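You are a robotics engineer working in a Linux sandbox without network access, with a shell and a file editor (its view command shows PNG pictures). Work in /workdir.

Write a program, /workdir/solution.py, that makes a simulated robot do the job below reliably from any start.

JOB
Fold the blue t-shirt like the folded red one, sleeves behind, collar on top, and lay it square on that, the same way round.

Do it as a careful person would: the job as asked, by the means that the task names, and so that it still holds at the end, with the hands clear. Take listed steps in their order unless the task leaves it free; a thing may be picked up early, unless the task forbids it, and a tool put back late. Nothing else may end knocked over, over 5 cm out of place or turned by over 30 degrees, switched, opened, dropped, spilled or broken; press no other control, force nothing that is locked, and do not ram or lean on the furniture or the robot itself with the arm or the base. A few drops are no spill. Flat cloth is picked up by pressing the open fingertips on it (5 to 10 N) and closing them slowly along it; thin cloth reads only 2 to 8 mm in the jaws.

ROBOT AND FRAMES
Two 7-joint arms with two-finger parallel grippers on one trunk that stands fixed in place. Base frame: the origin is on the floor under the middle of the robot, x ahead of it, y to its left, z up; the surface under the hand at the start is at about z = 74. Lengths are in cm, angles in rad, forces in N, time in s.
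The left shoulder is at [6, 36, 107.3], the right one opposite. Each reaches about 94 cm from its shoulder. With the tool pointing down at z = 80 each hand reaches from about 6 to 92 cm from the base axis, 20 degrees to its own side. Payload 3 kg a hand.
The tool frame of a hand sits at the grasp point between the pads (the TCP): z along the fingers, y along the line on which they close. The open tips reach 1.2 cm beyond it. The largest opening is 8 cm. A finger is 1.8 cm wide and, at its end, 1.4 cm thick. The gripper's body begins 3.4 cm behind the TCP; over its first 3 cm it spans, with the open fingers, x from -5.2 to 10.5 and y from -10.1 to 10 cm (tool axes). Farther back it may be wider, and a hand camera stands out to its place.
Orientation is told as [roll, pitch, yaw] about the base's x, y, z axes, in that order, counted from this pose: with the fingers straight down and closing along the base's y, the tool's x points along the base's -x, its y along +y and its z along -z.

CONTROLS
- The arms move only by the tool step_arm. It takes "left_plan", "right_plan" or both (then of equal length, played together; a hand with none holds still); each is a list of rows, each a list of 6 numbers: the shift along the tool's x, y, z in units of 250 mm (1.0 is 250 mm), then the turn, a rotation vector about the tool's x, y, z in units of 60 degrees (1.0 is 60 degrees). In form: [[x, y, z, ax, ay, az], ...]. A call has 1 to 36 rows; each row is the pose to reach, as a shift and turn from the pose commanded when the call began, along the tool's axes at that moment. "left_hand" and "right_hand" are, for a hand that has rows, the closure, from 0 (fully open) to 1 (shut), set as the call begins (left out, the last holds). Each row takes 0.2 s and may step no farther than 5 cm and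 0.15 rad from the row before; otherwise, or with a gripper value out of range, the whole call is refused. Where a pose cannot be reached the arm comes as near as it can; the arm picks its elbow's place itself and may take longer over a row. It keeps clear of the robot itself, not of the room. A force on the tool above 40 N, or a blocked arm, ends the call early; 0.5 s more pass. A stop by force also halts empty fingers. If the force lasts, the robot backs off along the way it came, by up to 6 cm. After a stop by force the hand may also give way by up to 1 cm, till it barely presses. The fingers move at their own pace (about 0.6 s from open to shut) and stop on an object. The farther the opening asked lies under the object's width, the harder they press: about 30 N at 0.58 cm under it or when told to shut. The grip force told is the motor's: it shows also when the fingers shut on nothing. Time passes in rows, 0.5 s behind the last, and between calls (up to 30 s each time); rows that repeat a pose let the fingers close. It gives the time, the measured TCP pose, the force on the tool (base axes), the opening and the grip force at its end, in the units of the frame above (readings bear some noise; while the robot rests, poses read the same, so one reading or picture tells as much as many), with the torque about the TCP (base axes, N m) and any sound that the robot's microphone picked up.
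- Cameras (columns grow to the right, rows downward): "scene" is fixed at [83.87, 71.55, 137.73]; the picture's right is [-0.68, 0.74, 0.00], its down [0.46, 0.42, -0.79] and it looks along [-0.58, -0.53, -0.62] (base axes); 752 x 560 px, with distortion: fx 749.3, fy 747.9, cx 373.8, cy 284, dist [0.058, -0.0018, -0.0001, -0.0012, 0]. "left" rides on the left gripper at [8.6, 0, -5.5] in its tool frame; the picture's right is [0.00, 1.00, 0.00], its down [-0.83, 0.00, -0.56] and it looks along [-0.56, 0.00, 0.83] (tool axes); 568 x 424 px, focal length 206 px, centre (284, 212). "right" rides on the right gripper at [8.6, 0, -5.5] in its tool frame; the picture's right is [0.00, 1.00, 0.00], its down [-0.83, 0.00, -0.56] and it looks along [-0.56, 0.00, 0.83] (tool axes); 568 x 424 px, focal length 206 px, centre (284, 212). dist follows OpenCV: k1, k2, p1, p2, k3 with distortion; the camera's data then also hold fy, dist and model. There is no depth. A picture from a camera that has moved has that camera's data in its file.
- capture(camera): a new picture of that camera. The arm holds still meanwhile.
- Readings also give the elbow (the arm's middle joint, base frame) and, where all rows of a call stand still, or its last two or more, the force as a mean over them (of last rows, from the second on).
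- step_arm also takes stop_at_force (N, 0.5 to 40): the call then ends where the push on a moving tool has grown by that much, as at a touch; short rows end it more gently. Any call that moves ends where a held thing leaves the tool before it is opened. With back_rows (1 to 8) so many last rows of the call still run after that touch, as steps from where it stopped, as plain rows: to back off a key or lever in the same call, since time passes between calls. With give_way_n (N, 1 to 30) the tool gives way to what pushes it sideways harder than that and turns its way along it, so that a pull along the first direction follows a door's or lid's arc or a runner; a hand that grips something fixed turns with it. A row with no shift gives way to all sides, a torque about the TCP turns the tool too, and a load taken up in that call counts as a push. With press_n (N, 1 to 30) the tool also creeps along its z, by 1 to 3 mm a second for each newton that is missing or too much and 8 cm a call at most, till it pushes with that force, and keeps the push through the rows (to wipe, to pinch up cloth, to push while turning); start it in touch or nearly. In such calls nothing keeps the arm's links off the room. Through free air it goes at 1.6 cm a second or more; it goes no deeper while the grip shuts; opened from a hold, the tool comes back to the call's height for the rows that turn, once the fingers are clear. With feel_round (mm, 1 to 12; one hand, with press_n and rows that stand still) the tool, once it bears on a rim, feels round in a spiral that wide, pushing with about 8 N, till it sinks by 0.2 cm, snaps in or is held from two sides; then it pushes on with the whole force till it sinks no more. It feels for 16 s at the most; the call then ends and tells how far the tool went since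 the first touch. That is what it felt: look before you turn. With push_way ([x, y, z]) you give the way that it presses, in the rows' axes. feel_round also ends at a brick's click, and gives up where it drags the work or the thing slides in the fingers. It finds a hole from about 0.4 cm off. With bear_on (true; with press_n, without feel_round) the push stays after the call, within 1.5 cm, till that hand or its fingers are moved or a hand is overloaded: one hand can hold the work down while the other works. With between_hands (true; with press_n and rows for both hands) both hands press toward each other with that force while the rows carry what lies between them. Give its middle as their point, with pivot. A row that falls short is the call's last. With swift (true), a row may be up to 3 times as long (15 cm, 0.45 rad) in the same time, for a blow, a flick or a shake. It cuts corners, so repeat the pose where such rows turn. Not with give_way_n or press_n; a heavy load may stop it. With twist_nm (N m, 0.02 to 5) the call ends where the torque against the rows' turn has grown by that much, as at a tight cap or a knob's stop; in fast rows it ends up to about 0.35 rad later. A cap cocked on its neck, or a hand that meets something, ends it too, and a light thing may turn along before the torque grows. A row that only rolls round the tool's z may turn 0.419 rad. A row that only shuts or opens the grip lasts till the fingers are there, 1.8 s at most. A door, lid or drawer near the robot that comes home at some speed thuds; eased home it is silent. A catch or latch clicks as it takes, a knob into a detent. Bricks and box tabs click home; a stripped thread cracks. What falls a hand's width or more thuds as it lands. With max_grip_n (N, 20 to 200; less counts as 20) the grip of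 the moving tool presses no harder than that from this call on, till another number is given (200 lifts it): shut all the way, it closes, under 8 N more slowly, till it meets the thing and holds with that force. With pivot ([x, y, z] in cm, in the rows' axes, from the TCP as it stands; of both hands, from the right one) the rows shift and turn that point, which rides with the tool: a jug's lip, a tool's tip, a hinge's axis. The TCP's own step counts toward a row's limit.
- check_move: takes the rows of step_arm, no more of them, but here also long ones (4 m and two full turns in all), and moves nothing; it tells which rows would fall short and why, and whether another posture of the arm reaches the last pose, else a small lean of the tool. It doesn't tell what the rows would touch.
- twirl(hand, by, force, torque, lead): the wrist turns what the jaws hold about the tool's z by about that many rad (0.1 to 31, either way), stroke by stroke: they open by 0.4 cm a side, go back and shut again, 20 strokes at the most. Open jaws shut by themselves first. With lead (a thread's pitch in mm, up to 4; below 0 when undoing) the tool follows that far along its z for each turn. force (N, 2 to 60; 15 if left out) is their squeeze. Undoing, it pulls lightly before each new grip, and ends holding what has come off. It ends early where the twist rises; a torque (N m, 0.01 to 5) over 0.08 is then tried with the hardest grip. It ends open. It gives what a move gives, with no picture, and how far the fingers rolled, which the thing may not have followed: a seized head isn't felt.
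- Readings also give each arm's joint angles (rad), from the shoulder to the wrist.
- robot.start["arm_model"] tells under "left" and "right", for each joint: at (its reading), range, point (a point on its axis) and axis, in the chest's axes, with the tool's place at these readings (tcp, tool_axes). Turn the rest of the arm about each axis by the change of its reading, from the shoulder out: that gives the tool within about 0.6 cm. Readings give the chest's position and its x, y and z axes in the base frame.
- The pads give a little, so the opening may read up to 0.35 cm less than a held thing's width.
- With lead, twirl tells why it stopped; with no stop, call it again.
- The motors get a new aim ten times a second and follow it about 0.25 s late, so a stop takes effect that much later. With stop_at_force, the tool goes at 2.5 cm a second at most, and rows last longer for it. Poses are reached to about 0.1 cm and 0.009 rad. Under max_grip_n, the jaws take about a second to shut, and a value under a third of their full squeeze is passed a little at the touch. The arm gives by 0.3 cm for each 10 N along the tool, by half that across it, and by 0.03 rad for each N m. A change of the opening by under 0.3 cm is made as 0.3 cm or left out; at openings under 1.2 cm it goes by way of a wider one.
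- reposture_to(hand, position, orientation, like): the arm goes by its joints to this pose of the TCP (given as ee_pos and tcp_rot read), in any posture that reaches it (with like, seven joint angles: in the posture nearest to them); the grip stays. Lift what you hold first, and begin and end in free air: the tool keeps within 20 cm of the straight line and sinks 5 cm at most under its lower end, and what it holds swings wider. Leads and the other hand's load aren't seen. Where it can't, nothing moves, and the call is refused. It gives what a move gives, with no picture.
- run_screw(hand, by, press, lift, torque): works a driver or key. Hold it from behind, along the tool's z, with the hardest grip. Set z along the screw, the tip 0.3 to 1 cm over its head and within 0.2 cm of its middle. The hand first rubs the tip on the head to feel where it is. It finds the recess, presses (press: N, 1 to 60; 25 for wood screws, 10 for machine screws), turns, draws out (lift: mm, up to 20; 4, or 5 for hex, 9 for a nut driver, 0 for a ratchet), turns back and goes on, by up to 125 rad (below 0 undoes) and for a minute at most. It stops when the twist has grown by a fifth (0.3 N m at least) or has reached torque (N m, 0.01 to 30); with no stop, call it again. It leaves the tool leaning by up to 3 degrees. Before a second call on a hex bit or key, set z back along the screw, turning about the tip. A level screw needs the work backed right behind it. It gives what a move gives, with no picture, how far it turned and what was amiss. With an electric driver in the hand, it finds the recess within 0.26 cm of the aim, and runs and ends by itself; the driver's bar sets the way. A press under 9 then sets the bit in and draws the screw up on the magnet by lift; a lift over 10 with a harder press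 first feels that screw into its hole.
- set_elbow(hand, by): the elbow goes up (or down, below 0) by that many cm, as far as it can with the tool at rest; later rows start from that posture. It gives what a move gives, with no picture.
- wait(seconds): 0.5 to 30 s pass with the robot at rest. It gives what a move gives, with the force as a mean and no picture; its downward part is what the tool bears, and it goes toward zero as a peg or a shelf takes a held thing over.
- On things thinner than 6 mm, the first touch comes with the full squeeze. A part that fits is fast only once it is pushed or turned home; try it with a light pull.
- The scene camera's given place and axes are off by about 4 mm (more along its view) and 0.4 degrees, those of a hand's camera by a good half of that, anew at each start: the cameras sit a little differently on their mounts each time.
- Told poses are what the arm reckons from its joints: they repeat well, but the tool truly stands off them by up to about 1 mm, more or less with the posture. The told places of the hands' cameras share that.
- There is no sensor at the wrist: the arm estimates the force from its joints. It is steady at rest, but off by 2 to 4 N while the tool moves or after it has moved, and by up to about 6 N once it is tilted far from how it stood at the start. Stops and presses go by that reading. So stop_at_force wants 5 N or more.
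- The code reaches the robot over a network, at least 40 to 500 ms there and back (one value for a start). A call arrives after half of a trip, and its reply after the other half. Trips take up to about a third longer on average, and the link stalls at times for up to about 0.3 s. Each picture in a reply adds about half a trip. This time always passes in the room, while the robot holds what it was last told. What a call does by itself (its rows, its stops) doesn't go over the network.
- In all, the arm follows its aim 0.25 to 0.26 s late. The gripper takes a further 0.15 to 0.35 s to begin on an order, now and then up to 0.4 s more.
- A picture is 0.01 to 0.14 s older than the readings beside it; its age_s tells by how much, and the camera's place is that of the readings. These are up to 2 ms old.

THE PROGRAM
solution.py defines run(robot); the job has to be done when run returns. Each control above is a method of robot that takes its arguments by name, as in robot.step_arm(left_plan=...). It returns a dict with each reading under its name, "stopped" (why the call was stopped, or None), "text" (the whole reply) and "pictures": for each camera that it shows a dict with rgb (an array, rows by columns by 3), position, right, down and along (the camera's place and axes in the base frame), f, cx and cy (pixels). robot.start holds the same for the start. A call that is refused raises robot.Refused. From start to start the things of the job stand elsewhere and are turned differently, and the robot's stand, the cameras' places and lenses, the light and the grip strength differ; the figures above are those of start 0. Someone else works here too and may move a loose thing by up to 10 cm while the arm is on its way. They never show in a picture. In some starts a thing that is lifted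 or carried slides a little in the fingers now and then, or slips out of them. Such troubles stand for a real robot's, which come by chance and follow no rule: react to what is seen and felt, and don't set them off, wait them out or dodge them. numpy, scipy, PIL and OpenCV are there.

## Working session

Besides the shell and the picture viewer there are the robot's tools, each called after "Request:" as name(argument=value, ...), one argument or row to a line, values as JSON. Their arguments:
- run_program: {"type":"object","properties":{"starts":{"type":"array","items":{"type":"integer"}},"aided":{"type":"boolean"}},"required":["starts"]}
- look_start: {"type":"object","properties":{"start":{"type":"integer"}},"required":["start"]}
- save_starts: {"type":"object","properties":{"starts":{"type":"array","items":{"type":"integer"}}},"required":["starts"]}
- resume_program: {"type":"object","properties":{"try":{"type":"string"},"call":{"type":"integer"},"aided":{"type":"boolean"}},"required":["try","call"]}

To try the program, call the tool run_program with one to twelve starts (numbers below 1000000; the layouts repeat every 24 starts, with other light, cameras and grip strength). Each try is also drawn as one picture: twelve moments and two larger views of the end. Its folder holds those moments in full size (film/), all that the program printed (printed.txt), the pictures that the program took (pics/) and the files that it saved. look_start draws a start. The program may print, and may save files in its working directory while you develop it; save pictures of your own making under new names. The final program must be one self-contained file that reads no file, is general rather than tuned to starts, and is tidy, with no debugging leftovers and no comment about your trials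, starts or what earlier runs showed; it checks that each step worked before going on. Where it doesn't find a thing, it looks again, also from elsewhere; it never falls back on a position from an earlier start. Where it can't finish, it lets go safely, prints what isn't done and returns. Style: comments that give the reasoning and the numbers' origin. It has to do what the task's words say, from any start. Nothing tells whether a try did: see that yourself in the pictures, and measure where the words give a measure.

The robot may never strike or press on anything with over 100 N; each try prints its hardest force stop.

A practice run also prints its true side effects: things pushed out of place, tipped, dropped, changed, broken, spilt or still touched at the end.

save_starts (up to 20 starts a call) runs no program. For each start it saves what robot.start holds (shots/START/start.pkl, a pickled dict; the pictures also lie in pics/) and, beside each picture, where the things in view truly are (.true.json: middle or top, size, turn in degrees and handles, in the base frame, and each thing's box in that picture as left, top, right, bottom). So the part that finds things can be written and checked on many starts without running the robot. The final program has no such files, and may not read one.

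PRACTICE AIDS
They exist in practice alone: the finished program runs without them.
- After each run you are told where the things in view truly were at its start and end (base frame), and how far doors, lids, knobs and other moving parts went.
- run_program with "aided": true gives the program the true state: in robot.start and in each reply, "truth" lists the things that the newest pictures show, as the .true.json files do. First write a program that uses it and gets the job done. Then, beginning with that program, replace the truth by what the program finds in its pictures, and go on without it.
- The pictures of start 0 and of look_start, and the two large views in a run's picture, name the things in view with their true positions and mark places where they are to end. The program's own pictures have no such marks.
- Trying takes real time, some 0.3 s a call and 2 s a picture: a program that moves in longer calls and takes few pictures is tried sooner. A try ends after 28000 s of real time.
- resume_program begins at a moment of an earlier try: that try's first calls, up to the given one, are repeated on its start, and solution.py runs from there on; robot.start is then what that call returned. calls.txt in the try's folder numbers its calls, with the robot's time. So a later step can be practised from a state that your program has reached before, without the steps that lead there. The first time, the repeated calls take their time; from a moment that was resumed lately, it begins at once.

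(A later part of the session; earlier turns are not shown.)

View /tmp/a.png

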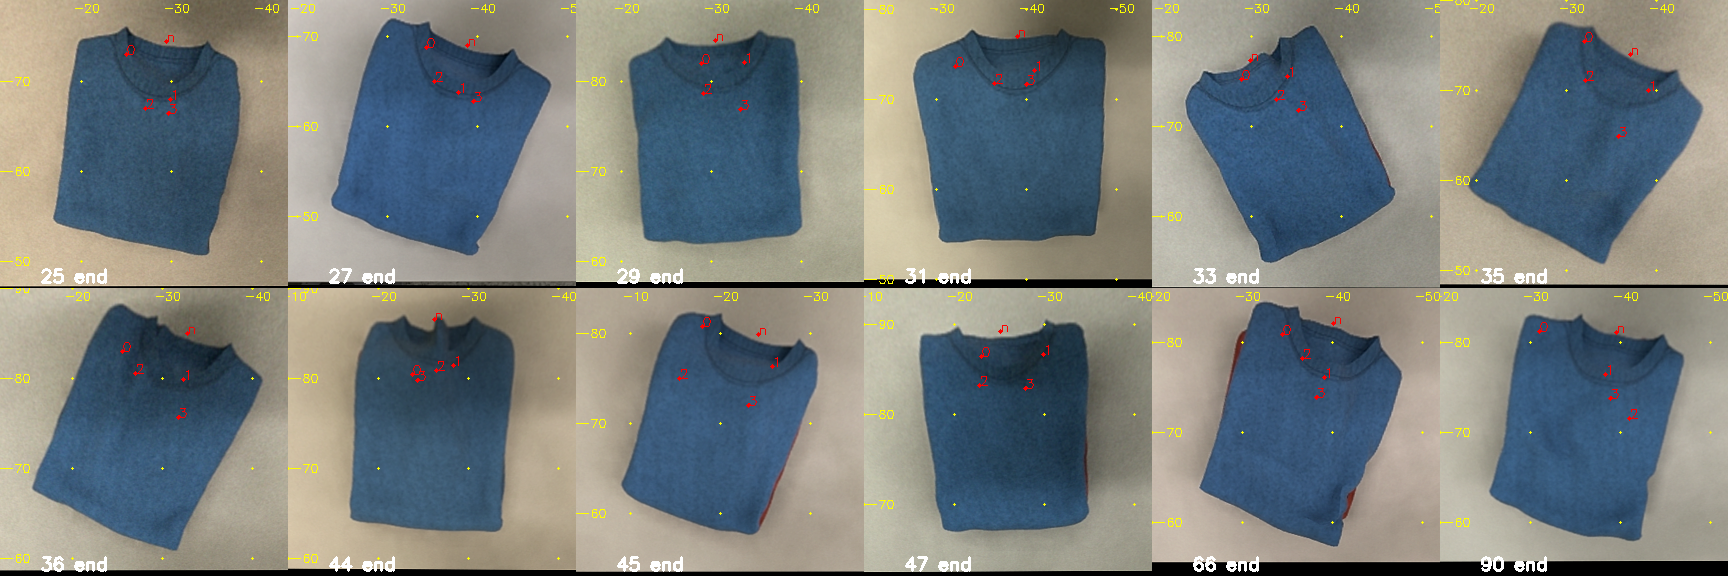

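```bash
cd /workdir && cat mk.sh && wc src/*.py && cat src/1_arms.py
```

```text
#!/bin/bash
# mk.sh final | mk.sh [extra.py]
cd /workdir
if [ "$1" = final ]; then cat src/1_arms.py src/2_eyes.py src/3_job.py > solution.py
else cat src/1_arms.py src/2_eyes.py src/3_job.py dev/hook.py $1 > solution.py; fi
python3 -c "import ast;ast.parse(open('solution.py').read())"; cat src/1_arms.py src/2_eyes.py src/3_job.py > dev/sol.py
  263  1600 11616 src/1_arms.py
  300  2058 14727 src/2_eyes.py
  503  3608 27964 src/3_job.py
 1066  7266 54307 total
"""Fold the blue t-shirt like the red one and lay it square on the pile.

1. Spread: lift the heap by the lobe that sticks out, take the end that hangs lowest with the
   other hand, and lay the shirt out between both hands until it lies flat and face up.
2. Fold: pinch it along each side, lift till side and sleeve hang, and lay it down on them.
3. Stack: pinch the strip across its middle, so that the lower half hangs behind the upper one,
   and lay both on the pile with the collar on top.

The shirt is looked at after every step, and a step that went wrong is done again.
Lengths are in cm and in the base frame, angles in rad unless they go through rad().
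"""
from contextlib import suppress

import cv2
import numpy as np
from scipy.spatial.transform import Rotation

rad, norm = np.radians, np.linalg.norm

# ---------------------------------------------------------------------------- plane geometry


def unit(v):
    return np.asarray(v, float) / max(norm(v), 1e-9)


def heading(v):
    return float(np.arctan2(v[1], v[0]))


def way(angle):
    return np.array([np.cos(angle), np.sin(angle)])


def across(v):
    """The direction to the left of v."""
    return np.array([-v[1], v[0]])


def wrap(angle, near=0.0, period=2 * np.pi):
    return (angle - near + period / 2) % period - period / 2 + near


def turned(points, angle):
    c, s = np.cos(angle), np.sin(angle)
    return np.asarray(points) @ np.array([[c, s], [-s, c]])


# -------------------------------------------------------------------------------------- arms

HANDS = ("left", "right")
SIDE = {"left": 1.0, "right": -1.0}
OTHER = {"left": "right", "right": "left"}
# From the robot's data: shoulders, table height, tool axes at zero angles, the hand camera's
# place, the corners of the gripper's body (wide along y, the camera's housing along x) and its tips.
SHOULDER = {"left": np.array([6.0, 36.0, 107.3]), "right": np.array([6.0, -36.0, 107.3])}
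TABLE = 74.0
DOWN = np.diag([-1.0, 1.0, -1.0])
CAMERA = np.array([8.6, 0.0, -5.5])
BODY = np.array([[x, side * y, -3.4] for side in (1, -1)
                 for x, y in ((3, 10.1), (-3, 10.1), (3, 6), (-3, 6), (10.5, 2), (-5.2, 3))] + [[0, 0, 0.6]])


class Setback(Exception):
    """A step did not work; the hands let go and the shirt is looked at anew."""


def pose(xy, z, yaw, lean=(0.0, 0.0)):
    """A hand's pose. lean is the way that the fingertips swing out, as long as their angle."""
    return np.array([xy[0], xy[1], z, yaw, lean[0], lean[1]], float)


def shifted(p, xy=(0.0, 0.0), z=0.0):
    return p + [xy[0], xy[1], z, 0, 0, 0]


def axes(p):
    """The tool's axes as columns."""
    return (Rotation.from_rotvec([p[5], -p[4], 0]) * Rotation.from_rotvec([0, 0, p[3]])).as_matrix() @ DOWN


def outward(hand, xy):
    return unit(np.asarray(xy[:2]) - SHOULDER[hand][:2])


def wrist(hand, p):
    """The wrist's centre seen from the shoulder: 20.7 behind the TCP and 8.8 aside (arm model)."""
    z = axes(p)[:, 2]
    flange = p[:3] - 20.7 * z - SHOULDER[hand]
    return flange - 8.8 * unit(flange - (flange @ z) * z)


def reaches(hand, p, margin=0.0):
    """The elbow's range lets the wrist come 71 from the shoulder; a little is kept in hand."""
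    return norm(wrist(hand, p)) < 70.3 - margin


def within_reach(hand, p):
    """The pose, leaning outward (or, close by, inward) as far as it takes to reach it."""
    q, step = p.copy(), pose((0, 0), 0, 0, rad(1) * outward(hand, p))
    while not reaches(hand, q) and norm(wrist(hand, q + step)) < norm(wrist(hand, q)) - 0.02:
        q += step
    # The elbow's limit is at 23.5. Under 31 a raised arm swings its elbow aside, the left one into the wall.
    nearest = np.interp(p[2], [TABLE + 3, TABLE + 10], [23.5, 31 if hand == "left" else 23.5])
    while norm(wrist(hand, q)) < nearest and norm(q[4:]) < rad(72):
        q -= step
    return q


def free_yaw(hand, xy, yaw):
    """The nearest yaw that the last joint allows: 164 degrees either way from 45 degrees inward."""
    middle = heading(outward(hand, xy)) - SIDE[hand] * rad(45)
    return float(np.clip(yaw, middle - rad(150), middle + rad(150)))


def elbow_up(hand, p):
    """Joint angles near the posture with the elbow on top, which stays clear of the table."""
    w = wrist(hand, p)
    upper, fore, span = 32.66, 39.28, np.clip(norm(w), 22.0, 71.0)  # link lengths, arm model
    # 0.467 and 0.255 are the angles by which the elbow's offsets skew the two links.
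    bend = np.pi + 0.467 - np.arccos((upper ** 2 + fore ** 2 - span ** 2) / (2 * upper * fore))
    dip = np.arccos(w[2] / norm(w)) - np.arccos((upper ** 2 + span ** 2 - fore ** 2) / (2 * upper * span)) - 0.255
    swing = heading(w)
    return [float(q) for q in (-SIDE[hand] * swing, dip, 0.0, bend, 0.0,
                               np.pi - dip - bend - p[4:] @ way(swing), SIDE[hand] * (p[3] - swing))]


def camera_pose(hand, centre, distance, yaw):
    """The pose from which the hand's camera sees centre in the part that the fingers leave free.

    That part lies about 18 degrees ahead of the fingers' direction. Leaning back by as much
    looks straight down; the hand leans forward only as far as reach demands.
    """
    for lean in range(-18, 50, 2):
        p, slant = pose(centre, TABLE, yaw, rad(lean) * way(yaw)), rad(lean + 18)
        eye = np.r_[np.asarray(centre) - distance * np.sin(slant) * way(yaw), TABLE + distance * np.cos(slant)]
        p[:3] = eye - axes(p) @ CAMERA
        if reaches(hand, p, 1.3):
            break
    return p


class Arms:
    """Moves the hands by poses in the base frame and keeps their bodies off what lies below."""

    def __init__(self, robot):
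        self.robot, self.last = robot, robot.wait(seconds=0.5)
        self.ground = lambda points: np.full(len(points), TABLE)
        self.berth = {hand: SHOULDER[hand][:2] + (36, 0) for hand in HANDS}
        self.at = {hand: pose((0, 0), 0, 0) for hand in HANDS}
        self.read_poses(HANDS)

    def read_poses(self, hands):
        for hand in hands:
            turn = Rotation.from_euler("xyz", self.last[hand + "_tcp_rot"]).as_matrix()
            lean = np.arccos(np.clip(turn[2, 2], -1, 1)) * unit(-turn[:2, 2])
            upright = Rotation.from_rotvec([lean[1], -lean[0], 0]).as_matrix().T @ turn
            yaw = wrap(heading(upright[:, 0]), self.at[hand][3])
            self.at[hand] = np.array([*self.last[hand + "_ee_pos"], yaw, *lean])

    def holds(self, hand):
        """Cloth reads 2 mm or more in the shut jaws, nothing reads 0."""
        return 0.1 < self.last[hand + "_width"] < 2.5

    def headroom(self, p):
        body = p[:3] + BODY @ axes(p).T
        return (body[:, 2] - self.ground(body[:, :2])).min()

    def feasible(self, hand, p):
        p = within_reach(hand, p)
        return shifted(p, z=max(0.0, 0.6 - self.headroom(p)))

    def leg(self, hand, a, goal):
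        """The way from pose a to the goal, as a function of the share gone."""
        if norm(goal[:3] - a[:3]) < 2.5:  # a short step, as in a pinch, is made as it is asked
            return lambda t: a + (goal - a) * t
        b, off = self.feasible(hand, goal), a - self.feasible(hand, a)
        return lambda t: self.feasible(hand, a + (b - a) * t) + (1 - t) * off

    def rows(self, ways, speed):
        """Cuts the hands' ways into equally many rows of 0.2 s, within the limits of a row."""
        most_shift, most_turn = (14.9, 0.43) if speed > 24 else (4.95, 0.14)
        rows = {hand: [self.at[hand]] for hand in ways}
        for goals in zip(*ways.values()):
            legs = {hand: self.leg(hand, rows[hand][-1], goal) for hand, goal in zip(ways, goals)}
            count = max(max(norm(step[:3]) / (0.2 * speed), 1.03 * norm(step[3:]) / most_turn)
                        for step in (leg(1) - leg(0) for leg in legs.values()))
            count = max(1, int(np.ceil(count - 1e-6)))
            for n in range(count, count + 20):
                cut = {hand: [leg(t) for t in np.linspace(0, 1, n + 1)] for hand, leg in legs.items()}
                if all(Rotation.from_matrix(axes(p).T @ axes(q)).magnitude() < most_turn + 0.005
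                       and norm(q[:3] - p[:3]) < most_shift for poses in cut.values() for p, q in zip(poses, poses[1:])):
                    break
            for hand in ways:
                rows[hand] += cut[hand][1:]
        return {hand: r[1:] for hand, r in rows.items()}

    def go(self, *stations, speed=22.0, opening=None, rest=0, **options):
        """Goes through the stations, each a dict of poses by hand. True if a touch ended it.

        speed is in cm/s (above 24 the rows are swift); opening is set as the move begins.
        """
        hands = list(stations[0])
        rows = self.rows({hand: [station[hand] for station in stations] for hand in hands}, speed)
        rows = {hand: r + [r[-1]] * rest for hand, r in rows.items()}
        if speed > 24:
            options["swift"] = True
        if opening is not None:
            options.update({hand + "_hand": 1.0 - opening / 8.0 for hand in hands})
        for first in range(0, len(rows[hands[0]]), 36):
            plans = {}
            for hand in hands:
                back, origin = axes(self.at[hand]).T, self.at[hand][:3]
                plans[hand + "_plan"] = [
                    [*map(float, back @ (p[:3] - origin) / 25.0),
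                     *map(float, Rotation.from_matrix(back @ axes(p)).as_rotvec() / rad(60))]
                    for p in rows[hand][first:first + 36]]
            try:
                self.last = self.robot.step_arm(**plans, **options)
            except self.robot.Refused as refusal:
                raise Setback(f"a move was refused: {refusal}")
            for hand in hands:
                self.at[hand] = rows[hand][first:first + 36][-1].copy()
            miss = max(norm(self.at[hand][:3] - self.last[hand + "_ee_pos"]) for hand in hands)
            why, pressed = self.last["stopped"], "press_n" in options
            if why or pressed or miss > 1.0:
                self.read_poses(hands)
            if why and "as was asked" in why:
                return True
            if why or (miss > 2.0 and not pressed):
                raise Setback(why or "an arm fell short")
        return False

    def repose(self, hand, p):
        """Goes by the joints, into the posture with the elbow on top. False if that is refused."""
        try:
            self.last = self.robot.reposture_to(
                hand=hand, position=p[:3].tolist(), like=elbow_up(hand, p),
                orientation=Rotation.from_matrix(axes(p) @ DOWN).as_euler("xyz").tolist())
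        except self.robot.Refused as refusal:
            self.refusal = refusal
            return False
        self.at[hand] = p
        if self.last["stopped"] or norm(p[:3] - self.last[hand + "_ee_pos"]) > 1.0:
            self.read_poses([hand])
            raise Setback(self.last["stopped"] or "an arm fell short")
        return True

    def fly(self, hand, p):
        """A move of an empty hand through free air."""
        p = self.feasible(hand, p)
        there = norm(p[:3] - self.at[hand][:3]) < 0.5 and norm(p[3:] - self.at[hand][3:]) < 0.02
        if not there and not self.repose(hand, p):
            self.go({hand: p})

    def now(self, hands, xy=(0.0, 0.0), z=0.0):
        """A station: the hands' present poses, shifted."""
        return {hand: shifted(self.at[hand], xy, z) for hand in hands}

    def park(self, hand):
        """In front of its own shoulder, as at the start: out of the other hand's way and view."""
        self.fly(hand, pose(self.berth[hand], 106, 0))
```

```bash
cd /workdir && cat src/2_eyes.py
```

```text
# ------------------------------------------------------------------------------------ seeing

# Pictures are redrawn as a map of the table: 4 cells per cm, far side up, left side left.
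CELLS = 4.0
MAP, X_FAR, Y_LEFT = (440, 720), 120.0, 100.0
FREE_ROWS = 0.62  # the fingers show in the rest of a hand's picture


def to_xy(cells):
    cells = np.asarray(cells, float)
    return np.stack([X_FAR - cells[..., 1] / CELLS, Y_LEFT - cells[..., 0] / CELLS], -1)


def to_cell(xy):
    xy = np.asarray(xy, float)
    return np.stack([Y_LEFT - xy[..., 1], X_FAR - xy[..., 0]], -1) * CELLS


GRID = to_xy(np.stack(np.meshgrid(np.arange(MAP[1]), np.arange(MAP[0])), -1))


def project(picture, points):
    d = points - picture["position"]
    depth = np.maximum(d @ picture["along"], 1e-3)
    x, y = d @ picture["right"] / depth, d @ picture["down"] / depth
    if "dist" in picture:
        k1, k2, p1, p2, k3 = picture["dist"]
        r2 = np.minimum(x * x + y * y, 4.0)
        g = 1 + k1 * r2 + k2 * r2 ** 2 + k3 * r2 ** 3
        x, y = x * g + 2 * p1 * x * y + p2 * (r2 + 2 * x * x), y * g + p1 * (r2 + 2 * y * y) + 2 * p2 * x * y
    return np.stack([picture["f"] * x + picture["cx"], picture.get("fy", picture["f"]) * y + picture["cy"]], -1)


def plan_view(picture, z, grid=GRID):
    """The colours at the grid's points at height z, and which of them the picture shows."""
    pixels = np.clip(project(picture, np.dstack([grid, np.full(grid.shape[:2], z)])), -9, 9999).astype(np.float32)
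    rows, columns = picture["rgb"].shape[:2]
    seen = (pixels >= 1).all(-1) & (pixels[..., 0] < columns - 2) & (pixels[..., 1] < FREE_ROWS * rows)
    return cv2.remap(np.asarray(picture["rgb"], np.float32), pixels, None, cv2.INTER_LINEAR), seen


def disc(radius):
    n = 2 * int(round(radius * CELLS)) + 1
    return cv2.getStructuringElement(cv2.MORPH_ELLIPSE, (n, n))


def opened(mask, radius):
    return cv2.morphologyEx(mask.astype(np.uint8), cv2.MORPH_OPEN, disc(radius)) > 0


def grown(mask, radius):
    return cv2.dilate(mask.astype(np.uint8), disc(radius)) > 0


def area(mask):
    return mask.sum() / CELLS ** 2


def largest(mask):
    n, labels, stats, _ = cv2.connectedComponentsWithStats(mask.astype(np.uint8))
    return labels == 1 + np.argmax(stats[1:, 4]) if n > 1 else np.zeros(mask.shape, bool)


def blue_mask(picture, z):
    """Colours are told by ratios, which hold in shadow and under the cameras' colour casts."""
    rgb, seen = plan_view(picture, z)
    r, g, b = cv2.GaussianBlur(rgb, (0, 0), 0.8).transpose(2, 0, 1)
    return largest(opened(((b - r) / (b + r + 10) > 0.13) & (b > g) & seen, 0.3))


def red_mask(picture, z):
    rgb, seen = plan_view(picture, z)
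    r, g, b = cv2.GaussianBlur(rgb, (0, 0), 0.8).transpose(2, 0, 1)
    return largest(opened((r > 1.75 * g + 5) & (r > 1.75 * b + 5) & seen, 0.5))


def wholly_seen(mask, picture, z):
    return mask.any() and plan_view(picture, z)[1][grown(mask, 0.5)].all()


def table_bounds(picture):
    """x of the near edge and y of the wall on the left: the longest steps in the plan view."""
    rgb, seen = plan_view(picture, TABLE)
    xs, ys = GRID[:, 0, 0], GRID[0, :, 1]
    rgb = cv2.GaussianBlur(rgb, (0, 0), 1.0)
    light = np.where(seen, np.log(rgb.sum(2) + 10), np.nan)
    step = (light[:-4] - light[4:])[:, abs(ys - 15) < 20]  # the top is lighter than the floor
    edge = xs[2:-2][np.argmax(np.median(np.nan_to_num(step), 1) * (np.isfinite(step).mean(1) > 0.9))]
    band = (xs > edge + 8) & (xs < edge + 35)
    colour, seen = np.log(rgb[band] + 5), seen[band]
    step = norm(colour[:, :-6] - colour[:, 6:], axis=2) * (seen[:, :-6] & seen[:, 6:])
    return edge, ys[3:-3][np.argmax(np.percentile(step, 35, axis=0) * (ys[3:-3] > 45))]


def lobes(mask):
    """Where parts stick out of a heap, the boldest first: (root, direction outward) for each.

    A disc of 3.5 cm radius fits into the heap's bulk but not into a sleeve or a corner.
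    """
    bulk, middle = opened(mask, 3.5), GRID[mask].mean(0)
    off = cv2.distanceTransform((~bulk).astype(np.uint8), cv2.DIST_L2, 5) / CELLS
    count, labels = cv2.connectedComponents((mask & (off > 0.3)).astype(np.uint8))
    found = []
    for label in range(1, count):
        part, root = GRID[labels == label], GRID[(labels == label) & (off < 0.75)]
        if len(root):
            found.append((len(part) * norm(part.mean(0) - middle) ** 2, root.mean(0)))
    return [(root, unit(root - middle)) for _, root in sorted(found, key=lambda lobe: -lobe[0])]


def resample(corners, step):
    """Points at even steps round a polygon, and the edge that each lies on."""
    ring = np.vstack([corners, corners[:1]])
    run = np.r_[0, np.cumsum(norm(np.diff(ring, axis=0), axis=1))]
    at = np.arange(step / 2, run[-1], step)
    return np.stack([np.interp(at, run, ring[:, k]) for k in (0, 1)], -1), np.searchsorted(run, at) - 1


def normals(ring, span):
    t = np.roll(ring, -span, 0) - np.roll(ring, span, 0)
    turning = np.sign(cv2.contourArea(ring.astype(np.float32), True))
    return turning * np.stack([t[:, 1], -t[:, 0]], -1) / np.maximum(norm(t, axis=1), 1e-9)[:, None]


def outline(mask):
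    rings, _ = cv2.findContours(mask.astype(np.uint8), cv2.RETR_EXTERNAL, cv2.CHAIN_APPROX_NONE)
    return resample(to_xy(max(rings, key=len)[:, 0]), 0.5)[0]


def find_hem(picture, mask, z):
    """The hem's corners and the way from it into the cloth, or None if it doesn't lie free.

    The hem is a straight stretch of the outline, about 30 long, that shows a dark seam 1 to 2
    inside it or ends in two right angles. Either will do: a blurred picture hides the seam.
    A stretch on the left needs more: that is where a side lies when the left hand held a sleeve.
    """
    ring = outline(mask)
    count, facing = len(ring), normals(ring, 4)
    smooth = np.mean([np.roll(ring, k, 0) for k in range(-2, 3)], axis=0)
    light = np.log(plan_view(picture, z, smooth - np.arange(0.2, 2.7, 0.2)[:, None, None] * facing)[0].sum(2) + 10)
    light = np.mean([np.roll(light, k, 1) for k in range(-5, 6)], axis=0)
    seam = np.clip((np.minimum(light[:-6], light[6:]) - light[3:-3]).max(0) / 0.06, 0, 1)  # 6 % darker
    bend = -(np.roll(normals(ring, 3), 4, 0) * np.roll(normals(ring, 3), -4, 0)).sum(1)
    corners = np.nonzero((bend == np.max([np.roll(bend, k) for k in range(-5, 6)], axis=0)) & (bend > -0.65))[0]
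    best, hem = 1.95, None  # a straight edge alone scores 1.2
    for i in corners:
        for j in corners:
            steps, length, along = (j - i) % count, norm(ring[j] - ring[i]), unit(ring[j] - ring[i])
            if 24 < length < 34 and 0.5 * steps < 1.35 * length:
                inner, beyond = np.arange(i + 4, i + steps - 3) % count, np.arange(6, 26)
                square = min((way_out * facing[(end + way_out * beyond) % count] @ along > 0.94).mean()
                             for end, way_out in ((i, -1), (j, 1)))
                score = (1.2 * (abs(facing[inner] @ along) < 0.26).mean() + 1.2 * seam[inner].mean() + square
                         - 0.05 * abs(length - 29.5) - 0.4 * max(facing[inner, 1].mean(), 0))
                if score > best:
                    best, hem = score, (ring[i], ring[j], -unit(facing[inner].mean(0)))
    return hem


# The flat shirt's left half, as measured in a plan view: the edge that begins at each corner,
# the corner's distance s down from the collar's tips and v from the middle line.
HALF = [("collar", 1.4, 0.0), ("collar", 0.0, 4.8), ("shoulder", 1.0, 6.0), ("shoulder", 4.3, 13.0),
        ("sleeve", 10.7, 23.8), ("sleeve", 18.4, 19.2), ("side", 17.5, 15.6), ("hem", 42.5, 15.5), ("hem", 42.5, 0.0)]
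LENGTH, HALF_WIDTH = HALF[-2][1:]
CORNERS = np.array([(-s, v) for _, s, v in HALF] + [(-s, -v) for _, s, v in HALF[-2:0:-1]])
PATTERN, _edge = resample(CORNERS, 1.0)
PATTERN_PART = np.array([name for name, _, _ in HALF[:-1] + HALF[-2::-1]])[_edge]
PATTERN_NORMALS = normals(PATTERN, 1)


class Shirt:
    """The flat shirt's pattern, fitted to those stretches of the mask's outline that match it."""

    def __init__(self, mask, origin, angle):
        self.mask, self.ring = mask, outline(mask)
        facing = normals(self.ring, 3)
        for gate in (3.0, 2.0, 1.5, 1.0, 1.0, 0.8, 0.8):
            p, n = origin + turned(PATTERN, angle), turned(PATTERN_NORMALS, angle)
            gap = norm(p[:, None] - self.ring, axis=2) + 9 * (n @ facing.T < 0.87)  # within 30 degrees
            self.hit = gap.min(1) < gate
            q, p, n = self.ring[gap.argmin(1)][self.hit], p[self.hit], n[self.hit]
            if len(p) < 8:
                break
            lever = p - p.mean(0)
            slopes = np.c_[n, (lever[:, 0] * n[:, 1] - lever[:, 1] * n[:, 0]) / 15]
            step = np.linalg.solve(slopes.T @ slopes + 0.3 * np.eye(3), slopes.T @ ((q - p) * n).sum(1))
            origin, angle = p.mean(0) + step[:2] + turned(origin - p.mean(0), step[2] / 15), angle + step[2] / 15
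        self.place(origin, angle)
        body = np.zeros(MAP, np.uint8)
        cv2.fillPoly(body, [np.round(to_cell(origin + turned(CORNERS, angle))).astype(np.int32)], 1)
        self.stray = area(mask & ~grown(body, 1.0))

    @classmethod
    def find(cls, mask):
        """Pairs of like-facing outline and pattern points vote for a place at every turn."""
        ring, guesses = outline(mask), []
        facing, middle = normals(ring, 3), PATTERN.mean(0)
        for angle in rad(np.arange(0, 360, 6)):
            i, j = np.nonzero(turned(PATTERN_NORMALS, angle) @ facing.T > 0.97)
            votes, xs, ys = np.histogram2d(*(ring[j] - turned(PATTERN[i] - middle, angle)).T,
                                           bins=[c + np.arange(-40, 41) for c in ring.mean(0)])
            votes = cv2.GaussianBlur(votes, (0, 0), 1.0)
            a, b = np.unravel_index(votes.argmax(), votes.shape)
            guesses.append((votes.max(), np.array([xs[a], ys[b]]) + 0.5 - turned(middle, angle), angle))
        fits = [cls(mask, origin, angle) for _, origin, angle in sorted(guesses, key=lambda g: -g[0])[:16]]
        return max(fits, key=lambda fit: fit.hit.sum() - 0.1 * fit.stray)

    def place(self, origin, angle):
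        self.origin, self.angle, self.up, self.left = origin, wrap(angle), way(angle), across(way(angle))

    def centre_strip(self):
        """Once both sides are folded under, the middle line is taken from the two long edges."""
        for _ in range(2):
            slope, offset = np.polyfit(np.arange(8, 37), (self.edge(1, 8, 36) - self.edge(-1, 8, 36)) / 2, 1)
            self.place(self.at(self.tips()[:, 0].mean(), offset), self.angle - np.arctan(slope))

    def at(self, s, v):
        return self.origin - s * self.up + v * self.left

    def own(self, xy):
        d = np.asarray(xy) - self.origin
        return np.stack([-d @ self.up, d @ self.left], -1)

    def shows(self, part, side=0, below=0.0):
        """The share of that part's edge which the outline follows."""
        return self.hit[(PATTERN_PART == part) & (PATTERN[:, 1] * side >= 0) & (-PATTERN[:, 0] >= below)].mean()

    def hem_corner(self, side):
        return self.extreme(self.at(LENGTH, side * HALF_WIDTH), side * self.left - self.up)

    def tips(self):
        """(s, v) of the collar's two tips: the outline's highest points either side of the neck."""
        s, v = self.own(self.ring).T
        return np.array([[s[i], v[i]] for i in (np.argmin(s + 99 * (abs(side * v - 5) > 2.5)) for side in (1, -1))])

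    def is_flat(self):
        """Body, shoulders and collar lie open; the sleeves may be tucked under, where they go anyway."""
        return (self.shows("hem") > 0.7 and self.stray < 15 and abs(self.tips()[:, 0]).max() < 2.3
                and all(self.shows("side", side) > 0.6 and self.edge(side, 6, 16).min() > 11.5 for side in (1, -1)))

    def extreme(self, near, direction, within=4.0):
        """The outline's point that lies farthest that way, of those around near."""
        distance = norm(self.ring - near, axis=1)
        points = self.ring[distance < max(within, distance.min() + 1)]
        return points[np.argmax(points @ direction)]

    def edge(self, side, first, last):
        """How far the outline lies from the middle line, at each cm of s from first to last."""
        s, v = self.own(self.ring).T
        return np.array([np.max(side * v[abs(s - at) < 0.6], initial=0.0) for at in np.arange(first, last + 0.1)])


FRONT = 0.045  # neckline() gives 0.055 to 0.11 on the shirt's front and 0.035 at most on its back


def neckline(picture, top, up, z):
    """How clearly the front's deep neckline shows below top, the point between the collar's tips.

    Its seam is a dark arc of 5.9 radius that dips about 7 below the tips. The measure is the share
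    by which the best such arc is darker than the cloth 0.6 to either side of it.
    """
    t, r = rad(np.arange(-70, 71, 5)), 5.9 + np.array([[-0.6], [0.0], [0.6]])
    arc = -(r * np.cos(t) - 5.9)[..., None] * up + ((r - 0.15) * np.sin(t))[..., None] * across(up)
    best = 0.0
    for depth in np.arange(5.2, 8.5, 0.2):
        for aside in np.arange(-1.8, 1.9, 0.3):
            light = np.log(plan_view(picture, z, top - depth * up + aside * across(up) + arc)[0].sum(2) + 10)
            best = max(best, np.clip((light[0] + light[2]) / 2 - light[1], -0.15, 0.15).mean())
    return best


class Pile:
    """The red shirt: middle, direction of its collar, size, and the height of its top."""

    top = TABLE + 4.2  # two folded shirts

    def __init__(self, mask):
        points = GRID[mask]
        middle, (a, b), angle = cv2.minAreaRect(points.astype(np.float32))
        angle = rad(angle) + (np.pi / 2 if b > a else 0)
        along = (points - middle) @ way(angle)
        # The fold fills its end of the rectangle; collar and sloping shoulders leave gaps.
        if (along > along.max() - 1.3).sum() > (along < along.min() + 1.3).sum():
            angle += np.pi
        self.angle = wrap(angle)
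        self.up, self.left = way(angle), across(way(angle))
        # The mask misses the shaded, rounded rim and the collar's thin tips.
        self.middle = np.array(middle) + 0.4 * self.up
        self.length, self.width = max(a, b) + 1.7, min(a, b) + 1.4

    def distance(self, xy):
        """From the pile's rim, with 0.7 allowed for the shirt beneath, which lies a little askew."""
        d = abs(turned(np.asarray(xy) - self.middle, -self.angle)) - [self.length / 2 + 0.7, self.width / 2 + 0.7]
        return norm(np.maximum(d, 0), axis=-1)

    def corners(self):
        return self.middle + turned([(a * self.length / 2, b * self.width / 2) for a in (1, -1) for b in (1, -1)],
                                    self.angle)
```

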